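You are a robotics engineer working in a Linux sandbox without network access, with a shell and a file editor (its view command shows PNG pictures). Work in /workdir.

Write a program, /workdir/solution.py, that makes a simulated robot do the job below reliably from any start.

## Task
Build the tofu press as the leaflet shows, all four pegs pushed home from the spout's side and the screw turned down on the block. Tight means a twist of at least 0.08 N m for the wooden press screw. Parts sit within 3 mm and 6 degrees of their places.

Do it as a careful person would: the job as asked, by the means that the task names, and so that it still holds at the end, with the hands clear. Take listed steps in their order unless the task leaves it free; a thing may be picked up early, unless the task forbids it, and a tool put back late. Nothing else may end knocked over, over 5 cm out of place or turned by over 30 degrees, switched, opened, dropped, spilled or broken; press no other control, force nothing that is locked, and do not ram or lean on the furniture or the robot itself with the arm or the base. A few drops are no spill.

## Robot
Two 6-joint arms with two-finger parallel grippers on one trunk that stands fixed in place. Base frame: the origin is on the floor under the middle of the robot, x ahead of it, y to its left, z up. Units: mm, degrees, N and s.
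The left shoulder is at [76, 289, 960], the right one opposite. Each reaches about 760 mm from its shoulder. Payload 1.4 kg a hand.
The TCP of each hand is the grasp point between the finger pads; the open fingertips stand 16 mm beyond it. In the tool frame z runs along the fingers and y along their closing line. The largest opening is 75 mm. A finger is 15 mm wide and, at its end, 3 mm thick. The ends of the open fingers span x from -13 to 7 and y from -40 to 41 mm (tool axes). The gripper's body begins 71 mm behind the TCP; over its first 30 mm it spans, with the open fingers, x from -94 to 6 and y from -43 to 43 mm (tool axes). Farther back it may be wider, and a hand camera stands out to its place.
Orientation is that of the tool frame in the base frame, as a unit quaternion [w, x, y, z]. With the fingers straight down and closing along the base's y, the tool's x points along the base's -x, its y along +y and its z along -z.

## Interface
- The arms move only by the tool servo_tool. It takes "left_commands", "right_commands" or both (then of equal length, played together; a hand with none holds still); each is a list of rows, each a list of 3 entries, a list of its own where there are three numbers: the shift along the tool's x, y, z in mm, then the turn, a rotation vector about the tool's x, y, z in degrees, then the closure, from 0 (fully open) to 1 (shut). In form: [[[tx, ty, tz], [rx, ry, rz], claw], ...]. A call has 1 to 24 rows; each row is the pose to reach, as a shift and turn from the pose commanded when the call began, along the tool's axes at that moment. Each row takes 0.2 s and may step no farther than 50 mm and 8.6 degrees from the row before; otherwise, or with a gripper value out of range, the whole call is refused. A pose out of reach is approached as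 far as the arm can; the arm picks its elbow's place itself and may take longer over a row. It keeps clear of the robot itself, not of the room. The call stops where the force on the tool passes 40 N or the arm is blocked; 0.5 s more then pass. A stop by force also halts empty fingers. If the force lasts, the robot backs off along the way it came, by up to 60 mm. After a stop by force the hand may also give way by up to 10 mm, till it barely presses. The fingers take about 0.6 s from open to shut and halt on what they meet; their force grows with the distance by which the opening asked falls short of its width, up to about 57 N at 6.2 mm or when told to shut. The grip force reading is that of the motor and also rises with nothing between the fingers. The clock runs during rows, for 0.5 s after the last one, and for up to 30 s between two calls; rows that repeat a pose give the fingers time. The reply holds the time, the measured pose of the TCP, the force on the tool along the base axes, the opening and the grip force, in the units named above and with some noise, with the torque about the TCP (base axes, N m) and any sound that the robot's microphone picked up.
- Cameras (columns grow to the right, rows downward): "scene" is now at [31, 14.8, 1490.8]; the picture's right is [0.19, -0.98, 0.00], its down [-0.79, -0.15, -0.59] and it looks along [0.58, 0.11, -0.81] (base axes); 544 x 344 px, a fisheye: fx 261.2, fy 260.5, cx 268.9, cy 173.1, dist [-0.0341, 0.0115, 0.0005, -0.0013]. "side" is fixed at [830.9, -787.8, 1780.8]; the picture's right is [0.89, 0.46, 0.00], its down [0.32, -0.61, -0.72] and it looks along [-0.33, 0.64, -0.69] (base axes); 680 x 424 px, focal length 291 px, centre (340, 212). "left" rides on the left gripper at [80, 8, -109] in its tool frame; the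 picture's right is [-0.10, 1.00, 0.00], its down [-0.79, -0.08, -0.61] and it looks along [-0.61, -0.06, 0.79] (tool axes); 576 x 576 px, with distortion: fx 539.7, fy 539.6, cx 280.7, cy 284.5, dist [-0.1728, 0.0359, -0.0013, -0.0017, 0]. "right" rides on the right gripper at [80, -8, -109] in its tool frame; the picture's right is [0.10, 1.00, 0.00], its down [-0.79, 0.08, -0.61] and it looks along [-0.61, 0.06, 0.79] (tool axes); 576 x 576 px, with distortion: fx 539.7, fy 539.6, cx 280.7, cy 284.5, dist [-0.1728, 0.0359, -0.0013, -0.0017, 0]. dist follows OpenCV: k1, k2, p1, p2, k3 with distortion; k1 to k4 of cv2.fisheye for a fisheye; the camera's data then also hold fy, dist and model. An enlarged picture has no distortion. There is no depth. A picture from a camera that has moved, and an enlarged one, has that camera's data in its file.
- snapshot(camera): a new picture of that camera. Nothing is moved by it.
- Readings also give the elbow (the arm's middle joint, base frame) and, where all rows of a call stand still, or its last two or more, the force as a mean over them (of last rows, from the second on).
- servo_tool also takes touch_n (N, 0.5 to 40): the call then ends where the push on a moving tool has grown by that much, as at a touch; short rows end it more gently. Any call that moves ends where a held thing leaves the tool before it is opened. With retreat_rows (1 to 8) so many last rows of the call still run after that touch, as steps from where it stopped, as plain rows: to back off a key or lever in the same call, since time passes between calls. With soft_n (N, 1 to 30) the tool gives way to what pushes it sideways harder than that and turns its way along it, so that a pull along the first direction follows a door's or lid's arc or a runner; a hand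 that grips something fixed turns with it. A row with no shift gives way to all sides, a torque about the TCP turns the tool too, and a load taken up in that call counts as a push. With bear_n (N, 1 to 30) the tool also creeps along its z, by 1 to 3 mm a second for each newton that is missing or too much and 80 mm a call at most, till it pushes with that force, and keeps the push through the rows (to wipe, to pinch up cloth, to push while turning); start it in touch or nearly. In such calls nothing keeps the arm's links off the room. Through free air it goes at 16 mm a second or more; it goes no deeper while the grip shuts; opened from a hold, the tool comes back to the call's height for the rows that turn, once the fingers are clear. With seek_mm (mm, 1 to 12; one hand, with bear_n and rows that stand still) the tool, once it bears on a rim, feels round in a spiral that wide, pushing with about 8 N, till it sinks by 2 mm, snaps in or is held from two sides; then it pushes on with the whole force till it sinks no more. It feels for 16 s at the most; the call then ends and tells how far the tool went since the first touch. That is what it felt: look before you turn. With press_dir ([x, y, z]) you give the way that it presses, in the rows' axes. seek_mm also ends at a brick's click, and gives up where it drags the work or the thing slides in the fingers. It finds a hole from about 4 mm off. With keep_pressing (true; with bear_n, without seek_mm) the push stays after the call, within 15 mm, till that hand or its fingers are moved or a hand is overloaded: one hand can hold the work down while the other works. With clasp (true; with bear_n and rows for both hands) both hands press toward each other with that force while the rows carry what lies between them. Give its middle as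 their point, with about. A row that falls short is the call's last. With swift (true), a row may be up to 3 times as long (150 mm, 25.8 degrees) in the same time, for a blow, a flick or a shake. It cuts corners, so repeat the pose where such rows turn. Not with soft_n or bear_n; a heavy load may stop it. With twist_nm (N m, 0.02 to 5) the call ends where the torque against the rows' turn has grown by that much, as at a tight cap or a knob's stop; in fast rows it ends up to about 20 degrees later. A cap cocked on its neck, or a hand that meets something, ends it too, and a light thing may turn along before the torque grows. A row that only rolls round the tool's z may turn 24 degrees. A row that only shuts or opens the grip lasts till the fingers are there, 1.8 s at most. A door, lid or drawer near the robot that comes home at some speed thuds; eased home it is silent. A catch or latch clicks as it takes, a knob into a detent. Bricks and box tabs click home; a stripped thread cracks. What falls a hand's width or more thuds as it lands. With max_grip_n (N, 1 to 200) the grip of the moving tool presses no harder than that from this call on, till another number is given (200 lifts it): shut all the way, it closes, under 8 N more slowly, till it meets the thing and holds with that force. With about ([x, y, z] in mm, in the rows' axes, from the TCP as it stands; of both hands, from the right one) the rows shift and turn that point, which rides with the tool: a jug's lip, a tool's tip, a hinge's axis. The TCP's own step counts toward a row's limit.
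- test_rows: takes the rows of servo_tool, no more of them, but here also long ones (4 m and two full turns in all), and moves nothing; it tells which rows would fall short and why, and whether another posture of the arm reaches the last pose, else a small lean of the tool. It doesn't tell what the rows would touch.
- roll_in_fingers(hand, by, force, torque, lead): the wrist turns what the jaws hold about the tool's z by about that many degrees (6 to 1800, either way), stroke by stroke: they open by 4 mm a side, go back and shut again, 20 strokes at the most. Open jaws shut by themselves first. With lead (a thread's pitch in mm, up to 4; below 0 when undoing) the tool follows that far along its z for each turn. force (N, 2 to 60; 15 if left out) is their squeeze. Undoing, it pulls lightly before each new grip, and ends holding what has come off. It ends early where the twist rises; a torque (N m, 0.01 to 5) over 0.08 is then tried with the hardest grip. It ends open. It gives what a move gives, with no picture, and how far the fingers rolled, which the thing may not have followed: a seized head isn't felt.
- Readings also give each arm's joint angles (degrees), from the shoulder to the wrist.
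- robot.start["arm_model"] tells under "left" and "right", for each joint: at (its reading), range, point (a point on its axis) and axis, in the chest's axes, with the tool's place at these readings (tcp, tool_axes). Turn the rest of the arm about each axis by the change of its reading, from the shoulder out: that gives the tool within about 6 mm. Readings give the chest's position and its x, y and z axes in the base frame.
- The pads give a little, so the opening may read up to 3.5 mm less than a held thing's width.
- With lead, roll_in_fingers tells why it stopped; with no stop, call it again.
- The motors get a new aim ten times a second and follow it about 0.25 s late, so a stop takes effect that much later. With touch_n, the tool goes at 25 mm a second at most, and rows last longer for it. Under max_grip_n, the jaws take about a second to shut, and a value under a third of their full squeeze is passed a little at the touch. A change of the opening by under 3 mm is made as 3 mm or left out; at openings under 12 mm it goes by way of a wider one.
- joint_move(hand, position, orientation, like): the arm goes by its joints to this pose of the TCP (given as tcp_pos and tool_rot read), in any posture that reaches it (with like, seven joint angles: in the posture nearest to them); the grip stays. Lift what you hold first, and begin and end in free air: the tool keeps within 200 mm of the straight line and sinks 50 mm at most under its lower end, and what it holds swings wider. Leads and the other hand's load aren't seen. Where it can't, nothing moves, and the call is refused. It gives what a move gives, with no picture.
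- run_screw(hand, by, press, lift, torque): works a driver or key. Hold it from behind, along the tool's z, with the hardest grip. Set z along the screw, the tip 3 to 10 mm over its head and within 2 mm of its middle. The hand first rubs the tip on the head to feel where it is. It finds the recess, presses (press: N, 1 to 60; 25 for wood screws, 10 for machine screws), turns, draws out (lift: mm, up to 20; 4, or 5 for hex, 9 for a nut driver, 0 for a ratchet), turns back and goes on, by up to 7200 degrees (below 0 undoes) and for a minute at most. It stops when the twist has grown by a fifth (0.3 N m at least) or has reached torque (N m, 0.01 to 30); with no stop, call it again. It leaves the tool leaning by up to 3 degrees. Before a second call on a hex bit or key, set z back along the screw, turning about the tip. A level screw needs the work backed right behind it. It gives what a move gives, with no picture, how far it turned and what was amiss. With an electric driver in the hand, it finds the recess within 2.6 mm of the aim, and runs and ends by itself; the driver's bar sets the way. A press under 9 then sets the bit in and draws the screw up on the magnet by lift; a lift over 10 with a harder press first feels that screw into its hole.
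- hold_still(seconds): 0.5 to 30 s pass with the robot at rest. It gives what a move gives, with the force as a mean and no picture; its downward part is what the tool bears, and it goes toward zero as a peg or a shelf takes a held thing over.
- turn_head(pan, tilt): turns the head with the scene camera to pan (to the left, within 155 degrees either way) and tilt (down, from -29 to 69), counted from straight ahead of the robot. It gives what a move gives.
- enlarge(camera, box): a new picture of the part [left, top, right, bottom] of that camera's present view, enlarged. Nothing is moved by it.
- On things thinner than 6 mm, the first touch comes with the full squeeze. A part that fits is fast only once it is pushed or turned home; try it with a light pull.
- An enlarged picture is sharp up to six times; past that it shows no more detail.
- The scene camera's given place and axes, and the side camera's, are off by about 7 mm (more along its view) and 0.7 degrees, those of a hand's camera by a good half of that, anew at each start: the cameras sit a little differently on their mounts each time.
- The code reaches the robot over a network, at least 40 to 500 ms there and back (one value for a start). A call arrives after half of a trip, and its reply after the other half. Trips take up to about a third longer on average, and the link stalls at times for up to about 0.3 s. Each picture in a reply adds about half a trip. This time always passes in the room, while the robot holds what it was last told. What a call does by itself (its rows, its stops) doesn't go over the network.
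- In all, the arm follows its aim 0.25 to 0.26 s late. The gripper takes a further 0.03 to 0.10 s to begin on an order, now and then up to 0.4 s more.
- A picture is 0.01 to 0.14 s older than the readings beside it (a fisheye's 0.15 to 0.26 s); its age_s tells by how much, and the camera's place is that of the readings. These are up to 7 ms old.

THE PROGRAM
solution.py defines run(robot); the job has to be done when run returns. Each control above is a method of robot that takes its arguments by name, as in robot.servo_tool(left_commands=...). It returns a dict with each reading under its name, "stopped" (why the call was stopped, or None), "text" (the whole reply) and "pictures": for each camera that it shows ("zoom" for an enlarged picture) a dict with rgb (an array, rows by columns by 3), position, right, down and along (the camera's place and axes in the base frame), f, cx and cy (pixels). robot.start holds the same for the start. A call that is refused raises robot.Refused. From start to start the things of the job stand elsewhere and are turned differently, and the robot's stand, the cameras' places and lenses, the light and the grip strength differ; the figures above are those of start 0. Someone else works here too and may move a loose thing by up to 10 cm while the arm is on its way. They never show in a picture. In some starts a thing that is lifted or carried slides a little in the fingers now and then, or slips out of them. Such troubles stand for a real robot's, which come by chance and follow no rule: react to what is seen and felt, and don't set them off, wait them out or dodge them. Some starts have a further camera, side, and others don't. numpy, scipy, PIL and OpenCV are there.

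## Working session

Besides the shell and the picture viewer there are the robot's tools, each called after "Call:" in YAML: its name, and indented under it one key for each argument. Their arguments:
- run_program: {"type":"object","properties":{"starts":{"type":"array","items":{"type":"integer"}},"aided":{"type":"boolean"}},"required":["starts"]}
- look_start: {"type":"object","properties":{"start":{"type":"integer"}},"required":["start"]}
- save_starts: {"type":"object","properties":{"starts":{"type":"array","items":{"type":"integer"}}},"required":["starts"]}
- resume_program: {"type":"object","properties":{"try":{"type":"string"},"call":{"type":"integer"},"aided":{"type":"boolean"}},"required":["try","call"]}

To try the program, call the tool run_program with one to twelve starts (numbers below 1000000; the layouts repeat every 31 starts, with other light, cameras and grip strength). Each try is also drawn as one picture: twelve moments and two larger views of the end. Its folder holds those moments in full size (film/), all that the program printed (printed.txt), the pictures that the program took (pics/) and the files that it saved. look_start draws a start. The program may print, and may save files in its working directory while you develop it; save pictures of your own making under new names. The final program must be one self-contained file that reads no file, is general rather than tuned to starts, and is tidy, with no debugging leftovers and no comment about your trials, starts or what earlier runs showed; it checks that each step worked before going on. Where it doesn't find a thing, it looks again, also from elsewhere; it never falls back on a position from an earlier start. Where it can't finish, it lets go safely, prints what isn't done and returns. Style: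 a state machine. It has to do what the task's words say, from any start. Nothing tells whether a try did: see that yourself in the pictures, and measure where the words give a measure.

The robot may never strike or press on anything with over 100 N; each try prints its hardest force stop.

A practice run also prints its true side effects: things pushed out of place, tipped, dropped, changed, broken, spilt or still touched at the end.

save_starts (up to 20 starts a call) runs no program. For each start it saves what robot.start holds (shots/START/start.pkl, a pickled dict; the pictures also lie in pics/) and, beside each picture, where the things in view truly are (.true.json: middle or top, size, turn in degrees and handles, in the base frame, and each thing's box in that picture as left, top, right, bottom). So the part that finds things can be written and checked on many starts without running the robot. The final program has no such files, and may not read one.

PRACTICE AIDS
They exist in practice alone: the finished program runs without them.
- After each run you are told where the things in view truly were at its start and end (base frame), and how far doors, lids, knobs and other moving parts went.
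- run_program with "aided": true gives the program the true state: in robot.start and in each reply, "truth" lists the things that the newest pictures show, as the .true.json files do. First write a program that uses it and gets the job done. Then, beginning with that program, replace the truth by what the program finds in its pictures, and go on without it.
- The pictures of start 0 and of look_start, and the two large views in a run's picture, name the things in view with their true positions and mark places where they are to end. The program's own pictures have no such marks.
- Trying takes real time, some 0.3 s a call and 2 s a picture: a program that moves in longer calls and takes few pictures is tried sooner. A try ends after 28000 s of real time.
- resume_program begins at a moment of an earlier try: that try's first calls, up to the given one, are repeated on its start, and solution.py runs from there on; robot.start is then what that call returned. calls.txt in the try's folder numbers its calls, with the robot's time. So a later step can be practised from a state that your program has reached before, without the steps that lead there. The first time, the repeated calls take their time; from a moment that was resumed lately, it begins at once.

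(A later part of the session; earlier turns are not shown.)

```bash
cd /workdir; cat src/55_world.py
```

```text
# ---------------------------------------------------------------- the robot's picture of the room

class Part(Node):
    """One thing of the kit. It rests on the table, rides in a hand or sits in the press, as its parent tells."""

    def __init__(self, belief, kind, table):
        super().__init__(belief, kind.name, np.eye(4), table, kind.shape)
        self.kind, self.known, self.step, self.twin = kind, False, None, np.eye(4)
        self.grudges, self.origin = 0.0, None

    @property
    def middle(self):
        return carry(self.world(), self.kind.centre)

    @property
    def carried(self):
        return self.parent.name in ("left", "right")

    @property
    def slack(self):
        """How far the part may have strayed without anything having been felt."""
        if self.carried:
            return [4, 0.1, 4, 0.5, 7, 0.5]
        tilt = 0.1 if self.name == "base" else 3
        return [2.0] * 6 if self.step else [4, 4, tilt / 6, tilt, tilt, 1.5 + tilt]

    def shake(self, doubt):
        """Add doubt, with turns about the part's middle, or about the pinch that holds it."""
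        self.loosen(doubt, np.zeros(3) if self.carried else carry(self.pose, self.kind.centre))


class World:
    COUNTS = {"long board": 2, "end board": 2, "upright": 2, "peg": 4}
    SEEN, SURE = 0.36, 0.52

    def __init__(self, robot):
        self.robot, self.belief = robot, Belief()
        self.table = Node(self.belief, "table", frame((0, 0, 740)))
        self.table.loosen([0, 0, 12, 0, 0, 0])
        self.head = Node(self.belief, "head", np.eye(4))
        self.plan_eye = Node(self.belief, "plan", np.eye(4), self.head)
        self.parts = [Part(self.belief, kind, self.table) for kind in KINDS for _ in range(self.COUNTS.get(kind.name, 1))]
        self.trays, self.base = self.parts[:2], self.parts[2]
        self.leaflet = Fixture(leaflet_room(0), self.table, frame((Survey.FAR, 0, 0)))
        self.arms = [Arm(self, "left", -1), Arm(self, "right", 1)]
        self.edge, self.top = vec(0, 0), None
        self.sizes = {name: data["rgb"].shape[1::-1] for name, data in robot.start["pictures"].items()}
        self.lens = {key: robot.start["pictures"]["scene"][key] for key in ("f", "cx", "cy", "dist")}
        self.rng = np.random.default_rng(0)

    def servo(self, **arguments):
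        reply = self.robot.servo_tool(**arguments)
        for arm in self.arms:
            arm.read(reply)
        return reply

    def known(self):
        return [part for part in self.parts if part.known]

    def obstacles(self, part=None):
        return [body for body in self.known() if body is not part and not body.carried] + [self.leaflet]

    def holder(self, step):
        """The part that sits in a step's place, if any."""
        return next((part for part in self.parts if part.step is step), None)

    def seat(self, step, base=None):
        """Where a step's part belongs, given where the parts that take it truly sit."""
        place, hosts = step.place, [(self.holder(other), other, point) for other, point in step.hosts]
        if hosts and all(part for part, _, _ in hosts):
            ideal = np.array([point for _, _, point in hosts])
            real = np.array([carry(part.pose @ inverse(part.twin) @ inverse(other.place), point) for part, other, point in hosts])
            yaw = (heading(real[-1] - real[0]) - heading(ideal[-1] - ideal[0]) + 180) % 360 - 180
            place = shifted(turned(place, yaw * EZ), (real - ideal).mean(0) * (1 - np.abs(step.way)))
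        return (self.base.world() if base is None else base) @ place

    def left(self, part):
        """How far a part that has entered its place is from home."""
        return -(inverse(self.seat(part.step)) @ part.world())[:3, 3] @ part.step.way

    def astray(self, part):
        """Whether a fitted part is clearly off its place; a peg or the screw may still be on its way in."""
        off, way = inverse(self.seat(part.step)) @ part.world() @ inverse(part.twin), part.step.way
        shifts = carry(off, part.kind.probes) - part.kind.probes
        proud = np.abs(shifts @ way).max() * (part.name not in ("peg", "screw"))
        return max(proud, length(shifts.mean(0) * (1 - np.abs(way)))) > 4.2 or way @ off[:3, :3] @ way < np.cos(np.radians(8))

    def headroom(self):
        """How far the screw's tip is over the block."""
        return (self.holder(STEPS[-1]).pose - self.holder(BLOCK_STEP).pose)[2, 3] - BLOCK.hi[2]

    def loose(self, part, known):
        """Take it that a part is neither held nor fitted."""
        part.put(part.world(), np.ones(6), self.table)
        part.known, part.step = known, None

    def level(self, spots, part=None):
        """Height of what a thing would rest on at some spots: the table, a tray or the base's plate."""
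        heights = np.full(len(spots), self.table.pose[2, 3])
        for body, half, top in [(tray, tray.shape.hi[:2], 7) for tray in self.trays] + [(self.base, (85, 155), 26 + FEET)]:
            if body.known and body is not part and part not in self.parts[:3]:
                heights += top * (np.abs(carry(inverse(body.world()), spots)[:, :2]) < half).all(1)
        return heights

    def lay(self, part, pose, shift, rot):
        """Take it that a part rests about here, on whatever lies under its middle. Off its rail, a peg's tip sinks."""
        spot = carry(pose, part.kind.centre)
        corners = self.level(carry(pose, part.shape.corners), part)
        spot[2] = self.level(spot[None], part)[0]
        up = np.abs(pose[2, :3]).argmax()
        R = turn(np.degrees(np.cross(pose[:3, up] * np.sign(pose[2, up]), EZ))) @ pose[:3, :3]
        loose = 1 if np.ptp(corners) < 1 and part.name not in ("peg", "screw") else 8 if np.ptp(corners) < 1 else 25
        pose = part.kind.resting(R, spot)
        if part.name == "peg" and up:
            shank = carry(inverse(self.trays[0].world()) @ pose, np.outer((30, 40, 50, 60), EX))[:, :2]
            if not ((shank > RAIL[0, :2] - 5) & (shank < RAIL[1, :2] + 5)).all(1).any():
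                pose = turned(pose, PEG_DROOP * np.cross(EZ, pose[:3, 0]), carry(pose, 20 * EX))
        part.put(pose, [shift, shift, 0.1 * loose, 0.12 * loose, 0.12 * loose, rot], self.table,
                 carry(inverse(self.table.pose) @ pose, part.kind.centre))

    def overlap(self, part, pose):
        """How deep a part in this pose would reach into the other parts."""
        balls = carry(pose, part.kind.balls[:, :3])[None], part.kind.balls[:, 3]
        bodies = [body for body in self.known() if part not in body.chain() and body not in self.trays]
        return -self.clearance(*balls, bodies)[0] * (part not in self.trays)

    def clearance(self, centres, radii, bodies, enough=20.0):
        """For each of some sets of balls, its distance from the nearest of the bodies."""
        points = centres.reshape(-1, 3)
        radii = np.broadcast_to(radii, centres.shape[:2]).ravel()
        best = np.full(len(points), enough)
        lo, hi = points.min(0) - radii.max() - enough, points.max(0) + radii.max() + enough
        for body in bodies:
            T = body.world()
            corners = carry(T, body.shape.corners)
            if (corners.min(0) < hi).all() and (corners.max(0) > lo).all():
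                local = carry(inverse(T), points)
                near = np.flatnonzero(np.maximum(body.shape.lo - local, local - body.shape.hi).max(1) < radii + enough)
                best[near] = np.minimum(best[near], body.shape.distance(local[near]) - radii[near])
        return best.reshape(len(centres), -1).min(1)

    def study(self, tiles):
        """Check the known parts against the head's pictures, and search them for the others."""
        survey = Survey(self, tiles)
        for _ in range(2):
            for part in [self.base] + self.trays + self.parts[3:]:
                if part.known and part.parent is self.table and part not in self.trays:
                    part.known = survey.worth(part, [body for body in self.known() if body is not part]) > 0.5 + 0.15 * (part.shape.tint != "red")
                if not part.known:
                    survey.find(part)
                if part is self.trays[1] and self.top is None:
                    rear = np.mean([tray.pose[0, 3] for tray in self.trays]) + 178
                    self.leaflet = Fixture(leaflet_room(rear - self.base.pose[0, 3]), self.table, frame(self.base.pose[:3, 3]))
        for tray in self.trays:
            survey.polish(tray)
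        fit = Fit(self.belief, survey.picture, self.known())
        fit.refine([2.5, 1.5])
        fit.keep()
        self.edge, self.top = survey.front(), survey.outline()

    def aim_head(self):
        self.robot.turn_head(pan=0, tilt=52)
        self.head.put(camera_pose(self.robot.snapshot(camera="scene")["pictures"]["scene"]), [7, 7, 9, 0.7, 0.7, 0.7])

    def head_picture(self, point, half):
        """A part of the head's view about a point, reaching so many of its pixels to each side."""
        local, lens = carry(inverse(self.head.pose), point), self.lens
        angle = np.arctan2(length(local[:2]), local[2])
        pixel = vec(lens["cx"], lens["cy"]) + lens["f"] * angle * (1 + lens["dist"][0] * angle ** 2) * unit(local[:2])
        x, y = np.clip(pixel, half, vec(*self.sizes["scene"]) - half).astype(int).tolist()
        return self.robot.enlarge(camera="scene", box=[x - half, y - half, x + half, y + half])["pictures"]["zoom"]

    def survey(self):
        self.study([self.head_picture(vec(440, y, self.table.pose[2, 3]), 74) for y in (-480, -160, 160, 480)])

    def picture(self, arm, focus):
        if arm is None:
            return Picture(self.head_picture(focus, 45), self.head)
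        data = self.robot.enlarge(camera=arm.name, box=[0, 0, *self.sizes[arm.name]])["pictures"]["zoom"]
        arm.note(camera_pose(data) @ inverse(arm.mount))
        return Picture(data, arm.eye)

    def _fitted(self, picture, bodies, covers, singles, tries):
        """The best of some fits of the belief to a picture; the belief is left in that fit's state.

        If watched parts or the base still fit poorly after the usual tries, two more allow for their having strayed.
        """
        singles = [part for part in singles if part in bodies]
        before, best, suspects = self.belief.save(), (-1, None, None), []
        for attempt in range(tries + 2):
            self.belief.restore(before)
            wide = attempt >= tries
            for part in suspects * wide:
                part.shake(part.slack)
            fit = Fit(self.belief, picture, bodies, covers)
            if 1 < attempt != tries:
                fit.jump(self.rng)
            if attempt != 1:
                for group in [[body for body in bodies if body not in singles]] + [[part] for part in singles]:
                    fit.search(group)
            fit.refine([12, 8, 5, 3.5, 2.2, 1.5] if attempt > 1 or fit.spread > 25 else [6, 4, 2.5, 1.5])
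            if fit.merit(singles) - 0.06 * wide > best[0]:
                best = fit.merit(singles) - 0.06 * wide, fit, self.belief.save()
                suspects = [part for part, score in fit.scores().items() if score < self.SURE and part in singles + [self.base]]
            if not suspects and (best[0] > 0.58 or attempt >= tries - 1):
                break
        self.belief.restore(best[2])
        return best[1]

    def look(self, arm=None, focus=None, watch=(), fingers=False, tries=3):
        """Take a picture with a hand or the head and learn from it. Watched parts may have shifted a little.

        Returns, for each body that should show, how well the picture bears it out.
        """
        picture = self.picture(arm, focus)
        covers = [cover for other in self.arms for cover in other.covers if other is not arm or cover in arm.covers[:3]]
        if fingers:
            fit = self._fitted(picture, arm.fingers, [], [], tries)
            if fit.total() > 0.4:
                fit.keep()
        singles = [part for part in self.known() if part in watch or part.carried]
        bodies, before = self.known(), self.belief.save()
        fit = self._fitted(picture, bodies, covers, singles, tries)
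        scores = fit.scores()
        doubtful = [body for body in scores if scores[body] < self.SEEN]
        if doubtful:
            self.belief.restore(before)
            fit = self._fitted(picture, [body for body in bodies if body not in doubtful], covers + doubtful, singles, 2)
        if fit.total() > 0.42:
            fit.keep()
            return scores
        self.belief.restore(before)
        return dict.fromkeys(scores, 0.0)

    def inspect(self):
        """Look at the press with the head. The latest parts count as loose again if they are not in their places."""
        fitted = [part for part in map(self.holder, STEPS) if part]
        latest = [part for part in fitted if part.kind is fitted[-1].kind]
        pegs = [part for part in fitted if part.name == "peg"]
        for part in fitted:
            part.shake([1.5 if part in pegs else 0.4, 0.4, 0.1 if part.name in ("block", "screw") else 0.6, 0.4, 0.4, 0.4])
        views = [self.look(None, carry(self.base.world(), vec(0, y, 90)), watch=latest + pegs) for y in (-70, 70)]
        for part in latest:
            score = max((view[part] for view in views if part in view), default=self.SURE)
            if score < 0.7 * self.SEEN or score > self.SEEN and self.astray(part):
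                self.loose(part, score > self.SEEN)

    def suppose(self, part, step, least):
        """Try whether a part that is missing has found a step's place by itself."""
        screw = part.name == "screw"
        for yaw, left in itertools.product(range(0, 180, 30), (0, -8)) if screw else [(0, short) for short in step.shorts]:
            part.put(turned(self.seat(step) @ step.pose(left), yaw * EZ), 1 + 2 * np.append(np.abs(step.way), 4 * screw * EZ), self.base)
            part.known, part.step, part.twin = True, step, np.eye(4)
            score = self.look(None, part.middle, watch=[part]).get(part, 0)
            if score > least and not self.astray(part):
                return
            self.loose(part, score > self.SURE)
            if part.known:
                return
```

```bash
cd /workdir; cat src/60_plan.py
```

```text
# ---------------------------------------------------------------- the leaflet's steps

class Step:
    """One part's place in the press, and how it gets there.

    It enters so many mm (depth) before its seat. With a lean (degrees toward x and toward y), one corner goes
    in first, well inside the opening (inset), and is then led to the walls. Hosts are (earlier step, point):
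    the place follows where those parts truly are at these points. Gates are depths at which it meets more edges.
    """

    def __init__(self, kind, at, depth, corner=(0, 0), lean=(0, 0), inset=(0, 0), hosts=(), gates=(), way=-EZ):
        self.kind, self.place, self.depth, self.way = KIND[kind], frame(at), depth, way
        self.corner, self.lean, self.inset, self.hosts, self.gates = vec(*corner), vec(*lean), vec(*inset), hosts, gates
        self.signs = list(itertools.product(*[BOTH if angle else (1,) for angle in lean]))
        self.turns = frames(np.zeros(3), about(2, np.arange(0, 360, 20))) if kind == "screw" else self.kind.turns
        self.tip, self.shorts = (vec(70, 0, 0), (0, 12, depth - 22)) if kind == "peg" else (vec(0, 0, 0), (0,))
        self.tips = np.array([self.tip + np.append(self.corner * signs, 0) for signs in itertools.product(BOTH, BOTH)])

    def pose(self, left, signs=(1, 1), inset=0.0, lean=0.0):
        """The part's pose relative to its seat with so many mm left to go, and these shares of inset and lean."""
        toward_x, toward_y = lean * self.lean * signs
        T = turned(np.eye(4), (-toward_y, toward_x, 0), np.append(self.corner * signs, 0))
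        return shifted(T, np.append(-inset * self.inset * signs, 0) - left * self.way)

    def hover(self, signs, height=4.0):
        return self.pose(self.depth + height, signs, 1, 1)

    def entry(self, signs):
        """The poses from the hover to where the part is caught in the opening."""
        if not self.lean.any():
            return [self.pose(self.depth - 6)]
        bite = max((self.corner * np.radians(self.lean))[self.lean > 0].min(), 2)
        return [self.pose(self.depth - bite - down, signs, inset, lean) for down, inset, lean in
                ((0, 1, 1), (2, -0.8, 1), (3, -0.8, 0.55), (4.5, -0.7, 0.15), (5.5, 0, 0))]


def leaflet():
    steps = [Step("long board", (x, 0, 18), 8, (6, 95), (14, 1.5), (3, 2.5)) for x in (GROOVE_X, -GROOVE_X)]
    sides = steps[:2]
    steps += [Step("end board", (0, y, 26), 60, (70, 6), (0, 12), (0, 3), gates=(30,),
                   hosts=[(side, vec(side.place[0, 3], y, 70)) for side in sides]) for y in (-SLOT_Y, SLOT_Y)]
    steps += [Step(kind, (0, 0, z), 86 - z, (39, 64), (8, 5), (3, 3)) for kind, z in (("grate", 26), ("lid", 42))]
    steps += [Step("block", (0, 0, 92), 9, hosts=[(steps[-1], vec(0, 0, 96))])]
    posts = [Step("upright", (0, y, 18), 41, (10, 17), (10, 7), (3, 3)) for y in (SOCKET_Y, -SOCKET_Y)]
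    steps += posts + [Step("peg", (-40.7, y, 43), 50, gates=(39, 19), way=EX) for y in (-SOCKET_Y, SOCKET_Y)]
    beam = Step("beam", (0, 0, 127), 49, (10.7, 136.7), (10, 0), (-3, 0),
                hosts=[(post, vec(0, post.place[1, 3], 176)) for post in posts])
    steps += [beam] + [Step("peg", (-41, post.place[1, 3], 154), 39, way=EX,
                            hosts=[(post, vec(0, post.place[1, 3], 154))]) for post in posts[::-1]]
    return steps + [Step("screw", (0, 0, 130.5), 18.5, hosts=[(beam, vec(0, 0, 149))])]


STEPS = leaflet()
BLOCK_STEP = next(step for step in STEPS if step.kind.name == "block")


# ---------------------------------------------------------------- choosing grips and ways

Move = collections.namedtuple("Move", "cost arm part grip width start end signs short", defaults=[0])
Ends = collections.namedtuple("Ends", "costs routes twins")
DOWN, FINGERTIP = np.diag([-1.0, 1, -1]), vec(-4, 0, 16)


class Planner:
    """Finds an arm and a grip that suit both where a part lies and where it is to go."""
    STANDOFF, LIFT, ROOM, RAKE, PEEK = 42.0, 24.0, 18.0, 48.0, 34.0
    AWKWARD = 9.0

    def __init__(self, world):
        self.world, self.daring = world, 0

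    def free(self, poses, balls, bodies, enough=8.0):
        """Distance of balls that ride with each of some poses from the bodies and the table."""
        centres = balls[:, :3] @ poses[:, :3, :3].transpose(0, 2, 1) + poses[:, None, :3, 3]
        above = centres[..., 2] - self.world.table.pose[2, 3]
        before = np.polyval(self.world.edge, centres[..., 1]) - 20 - centres[..., 0]
        table = np.where(before > 0, np.hypot(before, np.maximum(above, 0)), above) - balls[:, 3]
        return np.minimum(table.min(1), self.world.clearance(centres, balls[:, 3], bodies, enough))

    def rate(self, arm, part, rest, routes, local, widths):
        """Drawback, by route, twin and grip, of holding a part at rest and along a route of poses."""
        poses = rest @ local
        stations = [poses, poses @ frame((0, 0, -self.STANDOFF))] + [T @ local for route in routes for T in route]
        stations = np.array(stations)
        q, room = arm.solve(stations)
        tilt = np.degrees(np.arccos(-np.clip(stations[..., 2, 2], -1, 1)))
        costs = 0.2 * np.maximum(18 - room, 0) + 0.04 * np.maximum(tilt - 45, 0) + 0.1 * np.maximum(q[..., 0] - 55, 0)
        costs[(room < 6.5 - 1.5 * self.daring) | (tilt > 85) | (q[..., 0] > 88)] = np.inf
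        owners = np.repeat(np.arange(len(routes)), [len(route) for route in routes])
        alive = np.isfinite(costs[:2].max(0)) & np.any([np.isfinite(costs[2:][owners == k].max(0)) for k in range(len(routes))], 0)
        bodies = self.world.obstacles(part)
        for index, station in enumerate(stations):
            if index == 2:
                bodies = [body for body in bodies if part not in body.chain()]
            for width in np.unique(widths):
                chosen = alive & (widths == width) & np.isfinite(costs[index])
                if chosen.any():
                    free = self.free(station[chosen], hand_balls(width + 7 * (index < 2)), bodies)
                    costs[index][chosen] += np.where(free < 0.8 - 1.5 * self.daring, np.inf, 0.5 * np.maximum(5 - free, 0))
            if index < 2:
                alive &= np.isfinite(costs[index])
        costs[:, ~alive] = np.inf
        return np.array([np.vstack([costs[:2], costs[2:][owners == k]]).max(0) for k in range(len(routes))])

    def ends(self, part, rest, routes, turns, wanted=None):
        """For each arm and grip: the least drawback, and the route and twin that have it."""
        grips, widths, _ = part.kind.grips
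        costs, choices = np.full((2, len(grips)), np.inf), np.zeros((2, len(grips), 2), int)
        for k, arm in enumerate(self.world.arms):
            chosen = np.arange(len(grips)) if wanted is None else np.flatnonzero(wanted[k])
            if len(chosen):
                rated = self.rate(arm, part, rest, routes, turns[:, None] @ grips[chosen], widths[chosen])
                flat = rated.reshape(-1, len(chosen))
                costs[k, chosen], choices[k, chosen] = flat.min(0), np.transpose(np.unravel_index(flat.argmin(0), rated.shape[:2]))
        return Ends(costs, choices[..., 0], turns[choices[..., 1]])

    def resting(self, part, pose, wanted=None):
        return self.ends(part, pose, [[shifted(pose, self.LIFT * EZ)]], part.kind.turns, wanted)

    def seated(self, part, step, seat, wanted=None, short=0):
        routes = [[seat @ T for T in [step.hover(signs, 14)] + step.entry(signs)[::4]] for signs in step.signs]
        return self.ends(part, seat @ step.pose(short), routes, step.turns, wanted)

    def _best(self, part, first, last, end=np.eye(4), signs=(None,)):
        grips, widths, drawbacks = part.kind.grips
        total = first.costs + last.costs + drawbacks + part.grudges
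        k, g = np.unravel_index(total.argmin(), total.shape)
        if np.isinf(total[k, g]):
            return None
        return Move(total[k, g], self.world.arms[k], part, grips[g], widths[g], first.twins[k, g],
                    end @ last.twins[k, g], signs[last.routes[k, g]])

    def direct(self, part, step, seat, first):
        """A move straight into a seat, if there is one. A peg may be left short of it, to be pushed home."""
        moves = {short: self._best(part, first, self.seated(part, step, seat, np.isfinite(first.costs), short), signs=step.signs)
                 for short in step.shorts}
        moves = [move._replace(cost=move.cost + (short / 10) ** 2, short=short) for short, move in moves.items() if move]
        return min(moves, key=lambda move: move.cost, default=None)

    def _handiest(self, part, stations, openings, drawbacks):
        """Among columns of tool poses near a part, the one that an empty hand reaches best: the arm and the column."""
        bodies = self.world.obstacles(part)
        free = np.min([self.free(poses, hand_balls(opening), bodies) for poses, opening in zip(stations, openings)], 0)
        rooms = np.array([arm.solve(stations)[1].min(0) for arm in self.world.arms])
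        costs = np.where((rooms > 5) & (free > 1), 0.2 * np.maximum(22 - rooms, 0) + np.maximum(6 - free, 0) + drawbacks, np.inf)
        if np.isinf(costs.min()):
            raise Trouble(f"the {part.name} is out of reach")
        k, column = np.unravel_index(costs.argmin(), costs.shape)
        return self.world.arms[k], column

    def poke(self, peg):
        """The arm, and the tool's pose in the frame of a peg's seat, whose shut fingertips push the peg home."""
        angles = np.array(list(itertools.product(range(-45, 46, 15), (-24, -12, 0, 12, 24), (50, 60, 70, 80))))
        R = about(0, angles[:, 0]) @ about(2, angles[:, 1]) @ about(1, -angles[:, 2]) @ DOWN
        local = frames(-R @ FINGERTIP, R)
        stations = np.array([self.world.seat(peg.step) @ frame((-back, 0, 0)) @ local for back in (0, 26, 50)])
        arm, column = self._handiest(peg, stations, (0, self.PEEK, self.PEEK), np.abs(angles - (0, 0, 72)) @ (0.01, 0.05, 0.08))
        return arm, local[column]

    def viewpoint(self, part):
        """The arm, and a pose of its tool, from which the hand's camera sees a part from near by."""
        angles = np.array(list(itertools.product(range(-90, 91, 15), (-15, 0, 15, 30), (85, 120))))
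        R = about(2, angles[:, 0]) @ about(1, -angles[:, 1]) @ DOWN
        poses = frames(part.middle - angles[:, 2:] * (R @ vec(-0.75, 0, 0.66)), R)
        arm, column = self._handiest(part, poses[None], [Arm.OPEN], self.world.rng.uniform(0, 2, len(poses)))
        return arm, poses[column]

    def spots(self, part, R, lane, margin):
        """Some free places at which a part could be laid in this attitude, the handiest first."""
        world, kind = self.world, part.kind
        spots = np.array([(x, y, 0.0) for x in range(260, 640, 12) for y in range(-700, 701, 12)])
        reach = np.abs((kind.shape.corners - kind.centre) @ R.T).max(0)[:2] + margin
        grid = np.array([(x, y, 0) for x in np.linspace(-reach[0], reach[0], int(reach[0] / 5))
                         for y in np.linspace(-reach[1], reach[1], int(reach[1] / 5))])
        grid = grid[kind.shape.distance((grid + 3 * EZ - np.ptp(kind.shape.corners @ R[2]) / 2 * EZ) @ R + kind.centre) < margin + 2]
        spots = spots[[cv2.pointPolygonTest(world.top, (x, y), True) > reach.max() for x, y, _ in spots]]
        spots = spots[(spots[:, 1] + reach[1] < lane[0]) | (spots[:, 1] - reach[1] > lane[1]) | (spots[:, 0] - reach[0] > lane[2])]
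        ranges = np.min([np.linalg.norm(spots[:, :2] - arm.root[:2], axis=1) for arm in world.arms], 0)
        noise = world.rng.uniform(0, 160, len(spots))
        spots = spots[np.argsort(np.abs(ranges - 360) + 0.3 * np.linalg.norm((spots - part.middle)[:, :2], axis=1) + noise)]
        spots[:, 2] = world.level(spots)
        spots = spots[np.ptp(world.level((spots[:, None] + grid).reshape(-1, 3)).reshape(len(spots), -1), axis=1) < 1]
        for height in (2.5, 12):
            if len(spots):
                spots = spots[world.clearance(spots[:, None] + grid + height * EZ, np.zeros(1), world.obstacles(part), 3) > 2]
        return spots[np.unique(np.int32(np.linspace(0, 1, 16) ** 2 * (len(spots) - 1)))] if len(spots) else spots

    def stopover(self, part, onward, lane, first, limit=np.inf):
        """A move to a free place from which one of the onward grips can take the part, with less drawback than a limit."""
        wanted, found = np.isfinite(first.costs) | (onward + part.kind.grips[2] < limit), []
        attitudes = [R for R in part.kind.attitudes if part.kind.steady(R)]
        attitudes = attitudes[::len(attitudes) // 24 + 1]
        for margin in (15, 7):
            for spots in itertools.zip_longest(*[self.spots(part, R, lane, margin) for R in attitudes]):
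                for pose in [part.kind.resting(R, spot) for R, spot in zip(attitudes, spots) if spot is not None]:
                    there = self.resting(part, pose, wanted)
                    move = self._best(part, first, there, pose)
                    later = (there.costs + onward + part.kind.grips[2] + part.grudges).min()
                    if move and later < limit:
                        found.append(move._replace(cost=move.cost + later))
                if len(found) > 5 and min(move.cost for move in found) < 8 + len(found) / 10:
                    break
            if found:
                return min(found, key=lambda move: move.cost)
        return None

    def aside(self, move):
        """A move that lays a part down with the grip that holds it now."""
        grips = move.part.kind.grips[0]
        costs = np.full((2, len(grips)), np.inf)
        costs[self.world.arms.index(move.arm), (grips == move.grip).all((1, 2))] = 0
        first = Ends(costs, np.zeros(costs.shape, int), np.broadcast_to(np.eye(4), costs.shape + (4, 4)))
        return self.stopover(move.part, costs, self.lane(), first)

    @staticmethod
    def resent(move):
        """Make the grips that are like a failed one less welcome."""
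        grips, widths, _ = move.part.kind.grips
        move.part.grudges = move.part.grudges + 2.5 * (widths == move.width) * (grips[:, :3, 2] @ move.grip[:3, 2] > 0.9)

    def rests(self, part):
        """The part as it lies; and a standing board rocked toward the robot, as the fingers will rock it."""
        T = part.world()
        if part.name not in ("long board", "end board") or T[2, 2] < 0.9 or part.parent is not self.world.table:
            return [T]
        axis = T[:3, 1] if part.name == "long board" else T[:3, 0]
        return [T, turned(T, -9 * axis * np.sign(axis[1]), T[:3, 3] + 7 * EZ)]

    def starts(self, part):
        """How each grip could take a part from where it is."""
        for rest in self.rests(part):
            first = self.resting(part, rest)
            if np.isfinite(first.costs).any():
                break
        return first._replace(twins=inverse(part.world()) @ rest @ first.twins)

    def toward(self, parts, step, berth=None):
        """The next move that brings one of some like parts nearer to a step's place, and the step if that move completes it."""
        seat, firsts = self.world.seat(step, berth), {part: self.starts(part) for part in parts}
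        parts = sorted((part for part in parts if np.isfinite(firsts[part].costs).any()), key=lambda part: part.middle[0])
        moves = [self.direct(part, step, seat, firsts[part]) for part in parts if berth is None]
        move = min(filter(None, moves), key=lambda move: move.cost + 0.02 * move.part.middle[0], default=None)
        if parts and (move is None or move.cost > self.AWKWARD):
            onward = np.min([self.seated(parts[0], step, seat, None, short).costs + (short / 10) ** 2 for short in step.shorts], 0)
            for part in [move.part] if move else parts:
                detour = self.stopover(part, onward, self.lane(berth), firsts[part], move.cost - 2.5 if move else np.inf)
                if detour:
                    return detour, None
        return move, step

    def lane(self, berth=None):
        """What is to stay free for the base: from y to y, and up to which x."""
        x, y = np.array([T[:2, 3] for T in (self.world.base.world(), berth) if T is not None]).T
        return y.min() - 172, y.max() + 172, x.max() + 100

    def berth(self):
        """Where the base is to stand so that an arm reaches all of the press; None if it stands well."""
        world, now = self.world, self.world.base.world()

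        def stretch(T):
            return min(length((T[:3, 3] - arm.root)[:2]) for arm in world.arms)

        poses = []
        for y in now[1, 3] + np.arange(-60, 61, 5):
            yaw = np.mean([heading(tray.world()[:3, 0]) for tray in world.trays])
            poses.append(frame((max(np.polyval(world.edge, y) + 100, 462), y, now[2, 3]), turn(yaw * EZ)))
        balls = world.base.kind.balls
        free = world.clearance(np.array([carry(T, balls[:, :3]) for T in poses]), balls[:, 3], world.trays)
        costs = [5 * max(14 - room, 0) + 0.3 * abs(T[1, 3] - now[1, 3]) + max(stretch(T) - 470, 0) for T, room in zip(poses, free)]
        best = poses[np.argmin(costs)]
        leeway = 30 if world.holder(STEPS[0]) else 17
        good = max(abs(now[0, 3] - best[0, 3]), stretch(now) - max(stretch(best), 470), 1.5 * abs(gap(now, best)[1][2])) < leeway
        return None if good else best

    def blockers(self, berth):
        """Loose parts in the way of the base and of the hand that draws it, the nearest to the robot first."""
        world = self.world
        sweep = Shape("honey", add=[box((-170, 85), 155, (0, 60))])
        ghosts = [Fixture(sweep, world.table, inverse(world.table.pose) @ between(world.base.world(), berth, share))
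                  for share in np.linspace(0, 1.08, 6)]
        loose = [part for part in world.known() if part.parent is world.table and part not in world.parts[:3]]
        return sorted((part for part in loose if world.clearance(carry(part.world(), part.kind.balls[:, :3])[None],
                                                                 part.kind.balls[:, 3], ghosts)[0] < 8),
                      key=lambda part: part.middle[0])

    def haul(self, berth):
        base = self.world.base
        route = [between(base.world(), berth, share) for share in (0.5, 1)]
        first = self.ends(base, base.world(), [route + [berth @ frame((-35, 0, 0))]], base.kind.turns)
        return self._best(base, first, first, berth)

    def hook(self, part):
        """The arm and the tool's pose with which to rake a part nearer, and by how much."""
        world, T, best = self.world, part.world(), (0, None)
        if len(self.rests(part)) > 1 or np.isfinite(self.resting(part, T).costs).any():
            return None
        for arm, axis, tilt in itertools.product(world.arms, [a for a in range(3) if abs(T[2, a]) < 0.5], (25, 35, 45, 55)):
            toward = unit((arm.root - part.middle) * (1, 1, 0))
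            inward = unit(T[:3, axis] * (1, 1, 0)) * np.sign(T[:3, axis] @ toward)
            offsets = carry(T, part.shape.corners) - part.middle
            edge = part.middle + inward * (offsets @ inward).min() + offsets[:, 2].max() * EZ
            R = turn(heading(-inward) * EZ) @ turn(-tilt * EY) @ DOWN
            pose = frame(edge - 5 * inward - R @ vec(7, 0, 16 - 11 / np.cos(np.radians(tilt))), R)
            ghost = np.array([carry(shifted(T, d * inward), part.kind.balls[:, :3]) for d in range(10, 111, 10)])
            others = [body for body in world.obstacles(part) if body not in world.trays]
            inland = (ghost[..., 0] - np.polyval(world.edge, ghost[..., 1])).min(1) > 40
            pull = 10 * np.argmin(np.append(inland & (world.clearance(ghost, part.kind.balls[:, 3], others) > 9), False))
            room = arm.solve(np.array([pose, shifted(pose, 40 * EZ), shifted(pose, pull * inward)]))[1].min()
            free = self.free(pose[None], hand_balls(self.RAKE), world.obstacles(part))[0]
            worth = (inward @ toward) * pull * (room > 8) * (free > -2) * (1 - tilt / 200 + min(free, 5) / 20)
            if worth > max(best[0], 15):
                best = worth, (arm, part, pose, (pull + 6) * inward)
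        return best[1]

    def stroke(self, screw):
        """The grip from which the screw can be turned the farthest; the move's end is that turn in degrees."""
        grips, widths, drawbacks = screw.kind.grips
        sweeps, T, moves = np.arange(0, 151, 10), screw.world(), []
        for arm in self.world.arms:
            routes = [[turned(T, -sweep * EZ)] for sweep in sweeps]
            costs = np.maximum.accumulate(self.rate(arm, screw, T, routes, screw.kind.turns[:, None] @ grips, widths))
            costs += drawbacks + screw.grudges + 1.5 * arm.parked - sweeps[:, None, None] / 18
            s, t, g = np.unravel_index(costs.argmin(), costs.shape)
            moves.append(Move(costs[s, t, g], arm, screw, grips[g], widths[g], screw.kind.turns[t], sweeps[s], None))
        move = min(moves, key=lambda move: move.cost)
        if np.isinf(move.cost) or move.end < 20:
            raise Trouble("the screw is out of reach")
        return move

    def opening(self, move, pose, slack=0.0):
        """The opening that leaves the fingers the most room at a tool pose; behind their tips they may do with less."""
        world, gaps = self.world, np.arange(3.0, 10.1)
        stations = np.array([pose @ frame((0, 0, -back)) for back in (0, 8, 16, 25)])
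        bodies = world.obstacles(move.part) + [Fixture(move.part.shape, world.table, inverse(world.table.pose) @ pose @ inverse(move.grip))]
        hands = [hand_balls(move.width + 2 * g) for g in gaps]
        free = [self.free(stations, balls - np.outer(balls[:, 2] < 8, (0, 0, 0, slack)), bodies, 12).min() for balls in hands]
        return min(move.width + 2 * gaps[np.argmax(free + 0.15 * gaps)], Arm.OPEN)

    @staticmethod
    def brink(move):
        """How far back from its grip the tool is when the fingertips are just short of the part."""
        backs = np.arange(0, Planner.STANDOFF)
        tips = [vec(x, 0, 16 - back) for back in backs for x in (-5, 7)]
        return backs[np.flatnonzero(move.part.shape.distance(carry(move.grip, np.array(tips))) < 4).max() // 2] + 1

    def _raised(self, arm, q, height):
        """The posture with the tool higher, and drawn in as far as the arm needs."""
        T = shifted(arm.forward(q), height * EZ)
        inward = unit((arm.root - T[:3, 3]) * (1, 1, 0))
        postures, room = arm.solve(np.array([shifted(T, inward * d) for d in range(0, 200, 8)]))
        return postures[np.argmax(room > 4)] if height and room.max() > 4 else q

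    def way(self, arm, goal, opening):
        """Postures (raised, maybe drawn back, raised over the goal, the goal) that lead there without touching anything."""
        first, later = (hand_balls(round(width)) for width in (arm.width, arm.width if arm.held else opening))
        if arm.held:
            first = later = np.vstack([first, np.c_[carry(arm.held.pose, arm.held.kind.balls[:, :3]), arm.held.kind.balls[:, 3]]])
        bodies, heights = self.world.obstacles(arm.held), (0, 20, 45, 75, 110, 160, 220)

        def free(start, end, balls):
            return self.free(arm.forward(np.array([start] + arm.spaced(start, [end], 18, 7))), balls, bodies, self.ROOM + 2)

        ups, costs = [[self._raised(arm, q, h) for h in heights] for q in (arm.q, goal)], []
        for q, raised, balls in zip((arm.q, goal), ups, (first, later)):
            rooms = [free(q, up, balls) for up in raised]
            costs.append([h + 60 * max(min(room[0], self.ROOM) - 2.5 - room.min(), 0) for h, room in zip(heights, rooms)])
        best, balls = (np.inf,), first if later is first else np.vstack([first, later])
        for i, j in sorted(itertools.product(range(len(heights)), repeat=2), key=lambda pair: costs[0][pair[0]] + costs[1][pair[1]]):
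            if costs[0][i] + costs[1][j] >= best[0]:
                break
            room = free(ups[0][i], ups[1][j], balls).min()
            best = min(best, (costs[0][i] + costs[1][j] + 30 * max(self.ROOM - room, 0), i, j, room))
        a, b, room = ups[0][best[1]], ups[1][best[2]], best[3]
        corners = [a, b, goal]
        for back, share in itertools.product((10, 20, 32), (0.5, 0.85, 0.15)):
            via = a + share * (b - a) - vec(0, back, 0, 0, 0, 0)
            if room < 10 and min(arm.linkage.room(via), arm.off_trunk(via)) > 3:
                detour = min(free(a, via, balls).min(), free(via, b, balls).min())
                if detour > room + 1:
                    room, corners = detour, [a, via, b, goal]
        return corners
```

```bash
cd /workdir; cat src/70_skills.py
```

```text
# ---------------------------------------------------------------- handling the parts

def wound(T, angle):
    """The screw's pose after a clockwise turn."""
    return shifted(turned(T, -angle * EZ), -angle * PITCH / 360 * EZ)


class Hands:
    """What the arms can do: go somewhere, take hold, fit a part, let go."""
    TIGHT_LAG = 2.2

    def __init__(self, world):
        self.world, self.planner = world, Planner(world)

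    def travel(self, arm, goal, opening):
        """Go through free air to a posture, slowing down at each corner of the way; the fingers move once they are clear."""
        path, last = [], arm.q
        for k, corner in enumerate(self.planner.way(arm, goal, opening)):
            if np.abs(corner - last).max() > 0.1:
                count = int(1.25 * len(arm.spaced(last, [corner], 44, 7.6))) + 2
                share = np.arange(1, count + 1) / count
                path += list(last + (corner - last) * (share - np.sin(2 * np.pi * share) / 4 / np.pi)[:, None])
            last = corner
            if k == 0 and not arm.held and abs(opening - arm.width) > 2:
                arm.follow(path)
                path, arm.claw = [], 1 - opening / arm.OPEN
        arm.follow(path)
        if arm.held:
            self.check_hold(arm)
            arm.held.shake([1.5, 0.1, 1.5, 0.2, 2.5, 0.2])

    def park(self, arm):
        if not arm.parked:
            self.travel(arm, arm.parking, arm.width)

    def clear(self, arm):
        """Let go of anything between the fingers, draw them back and park."""
        if not arm.parked:
            arm.ease()
            arm.held = None
            if arm.claw == 1 and arm.width > 3:
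                arm.jaws(arm.width + 14)
            arm.glide([arm.pose @ frame((0, 0, -Planner.STANDOFF))], 8, free=False)
            self.park(arm)

    def go(self, arm, pose, opening=0.0):
        """Bring the tool to a pose, with the other arm out of the way."""
        goal, room = arm.solve(pose)
        if room < -3:
            raise Trouble(f"the {arm.name} arm does not reach")
        for other in self.world.arms:
            if other is not arm:
                self.park(other)
        self.travel(arm, goal, opening)

    def check_hold(self, arm):
        if arm.width < arm.span - 2.5:
            raise Trouble(f"the {arm.held.name} has slipped out of the {arm.name} hand")

    def confirm(self, arm, part):
        """Look at a part with a hand; if that does not bear it out, with the head as well."""
        world = self.world
        if world.look(arm, watch=[part]).get(part, 0) < world.SEEN:
            if world.look(None, part.middle, watch=[part]).get(part, 0) < world.SEEN:
                raise Trouble(f"the {part.name} is not where it was expected")

    def take(self, move):
        """Put the open fingers around a part, as it is seen from near by, and shut them on it.

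        Tells whether it did; it does not if the part turns out to lie otherwise than the plan had it.
        """
        arm, part = move.arm, move.part
        if part.parent is self.world.table:
            part.shake([1.5, 1.5, 0, 0, 0, 1.5])
        offset, planned = move.start @ move.grip, carry(part.world(), part.kind.probes)

        def tool(back=0.0):
            return part.world() @ offset @ frame((0, 0, -back))

        opening, brink = self.planner.opening(move, tool(), 3.5), self.planner.brink(move)
        self.go(arm, tool(Planner.STANDOFF), opening)
        self.confirm(arm, part)
        if np.abs(carry(part.world(), part.kind.probes) - planned).max() > 9:
            return False
        arm.glide([tool(brink)], 5)
        self.confirm(arm, part)
        arm.settle(tool(brink), vec(3, 3, 3) - 1.8 * np.abs(tool()[:3, 1]), 3)
        for back in np.linspace(brink, 0, 2 + (opening < move.width + 15))[1:]:
            arm.glide([tool(back)], 6)
            short = length(gap(tool(back), arm.pose)[0])
            if short > np.clip(brink - back - 9, 6, 10):
                raise Trouble(f"the {arm.name} hand has met something on its way to the {part.name}")
        arm.settle(tool(0 if short < 6 else short + 1), 2.2, 2)
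        arm.jaws(0)
        if not -5 < arm.width - move.width < 2.5:
            arm.jaws(opening)
            raise Trouble(f"the {arm.name} hand has missed the {part.name}")
        arm.span = arm.width
        if part.parent is self.world.table and part is not self.world.base:
            seen = inverse(arm.pose) @ tool()
            pinched = frame(seen[:3, 3] * (1, 0, 1), turn(turn_of(seen) * EY))
            part.put(arm.pose @ pinched @ inverse(move.grip), [1.2, 0.25, max(short - 3, 1.2), 0.5, 2, 0.5], arm.hand, np.zeros(3))
            arm.held, part.origin = part, part.world()
        return True

    def lift(self, arm, height=Planner.LIFT):
        arm.load = arm.held.kind.weight
        arm.glide([shifted(arm.pose, height * EZ)], 6)
        self.check_hold(arm)
        self.confirm(arm, arm.held)

    def let_go(self, move):
        """Open the fingers and draw them back the way they point."""
        arm = move.arm
        arm.ease()
        arm.held = None
        arm.jaws(self.planner.opening(move, arm.pose))
        arm.glide([arm.pose @ frame((0, 0, -Planner.STANDOFF))], 8, free=False)

    def lay_down(self, move):
        arm, part = move.arm, move.part

        def tool(height):
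            return shifted(move.end, height * EZ) @ inverse(part.pose)

        self.go(arm, tool(Planner.LIFT))
        self.world.look(arm)
        arm.glide([tool(5)], 6)
        arm.glide([tool(-2.5)], 2.5, free=False)
        if (arm.pose - tool(0))[2, 3] > 8:
            raise Trouble(f"something lies where the {part.name} was to be laid")
        self.world.lay(part, part.world(), 2, 2)
        self.let_go(move)
        self.confirm(arm, part)

    def drag(self, move):
        """Slide the base, held by a socket, over the table."""
        arm, base = move.arm, self.world.base
        offset = inverse(arm.pose) @ base.world()
        for _ in range(3):
            shift, rot = gap(base.world(), move.end)
            if length(shift[:2]) < 15 and abs(rot[2]) < 7:
                break
            weight = BASE_WEIGHT + sum(part.kind.weight for part in self.world.parts if part.parent is base)
            arm.glide([move.end @ inverse(offset)], 9, push=(0.68 * weight * unit(shift * (1, 1, 0)), offset[:3, 3]), free=False)
            self.world.lay(base, arm.pose @ offset, 4, 3)
        self.let_go(move)
        self.confirm(arm, base)

    def rake(self, arm, part, pose, pull):
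        """Hook the open fingers behind a part that is too far to be gripped, and draw it nearer."""
        def tool(height):
            return shifted(part.world() @ offset, height * EZ)

        offset = inverse(part.world()) @ pose
        self.go(arm, tool(40), Planner.RAKE)
        self.confirm(arm, part)
        arm.glide([tool(24)], 5)
        arm.settle(tool(24), 2.0, 2)
        arm.glide([tool(0)], 6)
        start = arm.pose
        arm.glide([shifted(tool(0), pull)], 9, push=(0.8 * unit(pull), vec(0, 0, 12)), free=False)
        moved = (arm.pose[:3, 3] - start[:3, 3]) * (1, 1, 0)
        self.world.lay(part, shifted(part.world(), moved - 8 * unit(pull)), 5, 5)
        arm.glide([shifted(arm.pose, 4 * EZ - 6 * unit(pull)), shifted(arm.pose, 45 * EZ)], 8)
        self.confirm(arm, part)

    def push_home(self, peg):
        """Push a peg that is caught in its hole with the shut fingertips, ever harder, until its head is home."""
        world = self.world
        arm, local = self.planner.poke(peg)

        def tool(back):
            return world.seat(peg.step) @ frame((-back, 0, 0)) @ local

        def left():
            return -(inverse(world.seat(peg.step)) @ arm.pose @ inverse(local))[0, 3]

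        self.go(arm, tool(world.left(peg) + 26), Planner.PEEK)
        self.confirm(arm, peg)
        arm.jaws(0)
        arm.glide([tool(world.left(peg) + 7)], 5)
        arm.settle(tool(world.left(peg) + 7), 2.0, 3, FINGERTIP[None])
        for force in (1, 3, 6, 9):
            arm.glide([tool(-1.5)], 4, push=(force * world.seat(peg.step)[:3, 0], FINGERTIP), free=False)
            if left() < 0.8 and force > 1:
                break
        rest = np.clip(left(), 0, max(world.left(peg), 0))
        peg.put(world.seat(peg.step) @ peg.step.pose(rest) @ peg.twin, [1.5, 0.4, 0.4, 0.5, 0.5, 0.5], world.base)
        world.base.shake([1.5, 0.7, 0, 0, 0, 0.4])
        arm.glide([tool(rest + 26)], 6, free=False)
        arm.jaws(Planner.PEEK)
        self.confirm(arm, peg)

    def twist(self, move):
        """Turn the screw on by the wrist, in ever smaller steps as it nears the block. Tells whether it is tight.

        The wrist is a soft spring: once the screw stands, the tool lags behind its aim.
        """
        arm, screw, least = move.arm, move.part, self.TIGHT_LAG + 1
        grip, done, stands = inverse(screw.world()) @ arm.pose, 0.0, 0
        while stands < 2 and (stands or done < move.end - least):
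            room = self.world.headroom() - done * PITCH / 360
            goal = done + (least if stands else max(min(25 * (room - 1.8), move.end - done), least))
            angles = np.linspace(done, goal, int((goal - done) / 15) + 2)[1:]
            arm.glide([wound(screw.world(), angle) @ grip for angle in angles], 11, push=(-0.5 * EZ, np.zeros(3)), free=False,
                      twist_nm=0.6 if goal - done > 2 * least else 5)
            done = -gap(screw.world() @ grip, arm.pose)[1][2]
            stands = stands + 1 if goal - done > self.TIGHT_LAG else 0
        screw.put(wound(screw.world(), done), [0.5, 0.5, 0.15, 0.5, 0.5, 3], self.world.base)
        self.let_go(move)
        self.confirm(arm, screw)
        return stands > 0


class Fitting:
    """Brings a held part into its seat."""

    def __init__(self, hands, move, step):
        self.hands, self.world, self.move, self.step = hands, hands.world, move, step
        self.arm, self.part = move.arm, move.part
        self.signs = move.signs

    def tool(self, relative):
        """The tool's pose that puts the part in a pose relative to its seat."""
        return self.world.seat(self.step) @ relative @ self.move.end @ inverse(self.part.pose)

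    def relative(self):
        return inverse(self.world.seat(self.step)) @ self.part.world() @ inverse(self.move.end)

    def left(self):
        """How far the hindmost of the part's leading corners is from home."""
        return ((self.step.tips - carry(self.relative(), self.step.tips)) @ self.step.way).max()

    def beside(self):
        """Whether the part is beside its way rather than in it."""
        return np.abs((carry(self.relative(), self.step.tips) - self.step.tips) * (1 - np.abs(self.step.way))).max() > 7

    def tips(self):
        """The part's leading corners in the tool's frame."""
        return carry(self.part.pose @ inverse(self.move.end), self.step.tips)

    def observe(self):
        self.hands.confirm(self.arm, self.part)
        self.world.look(None, carry(self.arm.pose, self.tips().mean(0)), watch=[self.part])

    def align(self):
        step, arm = self.step, self.arm
        within = 1.6 + 1.2 * np.abs(step.way)
        arm.glide([self.tool(step.hover(self.signs))], 4)
        self.observe()
        arm.settle(self.tool(step.hover(self.signs)), within, 4, self.tips())

    def enter(self):
        self.arm.glide([self.tool(pose) for pose in self.step.entry(self.signs)], 2.5, free=False)

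    def press(self, poses, force, pace=5.0):
        way = self.world.seat(self.step)[:3, :3] @ self.step.way
        self.arm.glide([self.tool(pose) for pose in poses], pace, push=(force * way, self.tips().mean(0)), free=False)
        self.hands.check_hold(self.arm)

    def wiggle(self, left, size):
        """Poses that circle and rock about the part's way."""
        first, second = np.roll(np.abs(self.step.way), 1), np.roll(np.abs(self.step.way), 2)
        reach = max(self.step.corner.max(), 25)
        return [shifted(turned(self.step.pose(left), 40 * size / reach * np.sin(2 * angle) * self.step.way, self.step.tip),
                        size * (np.cos(angle) * first + np.sin(angle) * second))
                for angle in np.linspace(0, 2 * np.pi, 9)] + [self.step.pose(left)]

    def peck(self, gate):
        """Set the part down lightly on a gate's edges, a little to one side and the other, until it passes."""
        for offset in ((0, 0, 0), (1.4, 0.4, 0), (-1.4, -0.4, 0)):
            offset = offset + self.world.rng.normal(0, 0.5, 3) * (1, 0.6, 0)
            self.press([shifted(self.step.pose(gate + up), offset) for up in (3, 2.5, -6)], 0, 3)
            if self.left() < gate - 4:
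                break

    def descend(self):
        """Go on in stages; where the part sticks, peck or wiggle and push harder. Tells whether it got home."""
        step, end = self.step, self.move.short
        stalls, stage, best = 0, 9, self.left()
        for _ in range(20):
            before = self.left()
            gate = max([gate for gate in step.gates if gate < before + 4], default=-np.inf)
            goal = max(before - stage, end - 1, gate - 6)
            if not stalls:
                self.press([step.pose(goal)], 1.0 * (goal < end))
            elif self.part.name == "end board" and before < gate + 3:
                self.peck(gate)
            else:
                self.press(self.wiggle(max(before - 3, end - 1), 1.5 + min(stalls, 3)), 0.6 + stalls, 3)
            free = best - self.left() > (2.5 if stalls else max(0.6 * (before - goal), 2.5))
            stalls, stage, best = 0 if free else stalls + 1, 18 if free and not stalls else 9, min(best, self.left())
            if stalls % 2 or self.left() < end + 3:
                self.part.shake([0.5, 0.1, 0.5, 0.3, 1, 0.3])
                self.world.base.shake([0.4, 0.4, 0, 0, 0, 0.15])
                self.observe()
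                if self.beside() or self.left() < end + 2.4 + 0.3 * stalls:
                    return not self.beside()
                best = max(best, self.left() - 1)
            if stalls >= (3 if best > step.depth - 3 else 5):
                break
        return self.part.name == "peg" and self.left() < step.shorts[-1] + 4

    def withdraw(self):
        back = max(self.step.depth + 3 - self.left(), 0)
        start = self.relative() if self.beside() else self.step.pose(self.left())
        self.arm.glide([self.tool(shifted(start, -back * self.step.way))], 5, free=False)

    def attempt(self):
        """One try from the hover; the part is drawn back out unless it got home."""
        home = False
        self.align()
        try:
            self.enter()
            home = self.descend()
        finally:
            if not home:
                self.withdraw()
        return home

    def run(self):
        self.hands.go(self.arm, self.tool(self.step.hover(self.signs, 14)))
        self.hands.confirm(self.arm, self.part)
        if not any(self.attempt() for _ in range(4)):
            raise Trouble(f"the {self.part.name} does not go in")
        home = self.world.seat(self.step) @ self.step.pose(max(self.left(), 0) * (self.part.name == "peg")) @ self.move.end
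        self.part.put(between(self.part.world(), home, 0.7), [0.6, 0.6, 0.8, 0.5, 0.5, 0.5], self.world.base)
        self.part.step, self.part.twin, self.part.grudges = self.step, self.move.end, 0.0
        self.hands.let_go(self.move)
        self.hands.confirm(self.arm, self.part)
```

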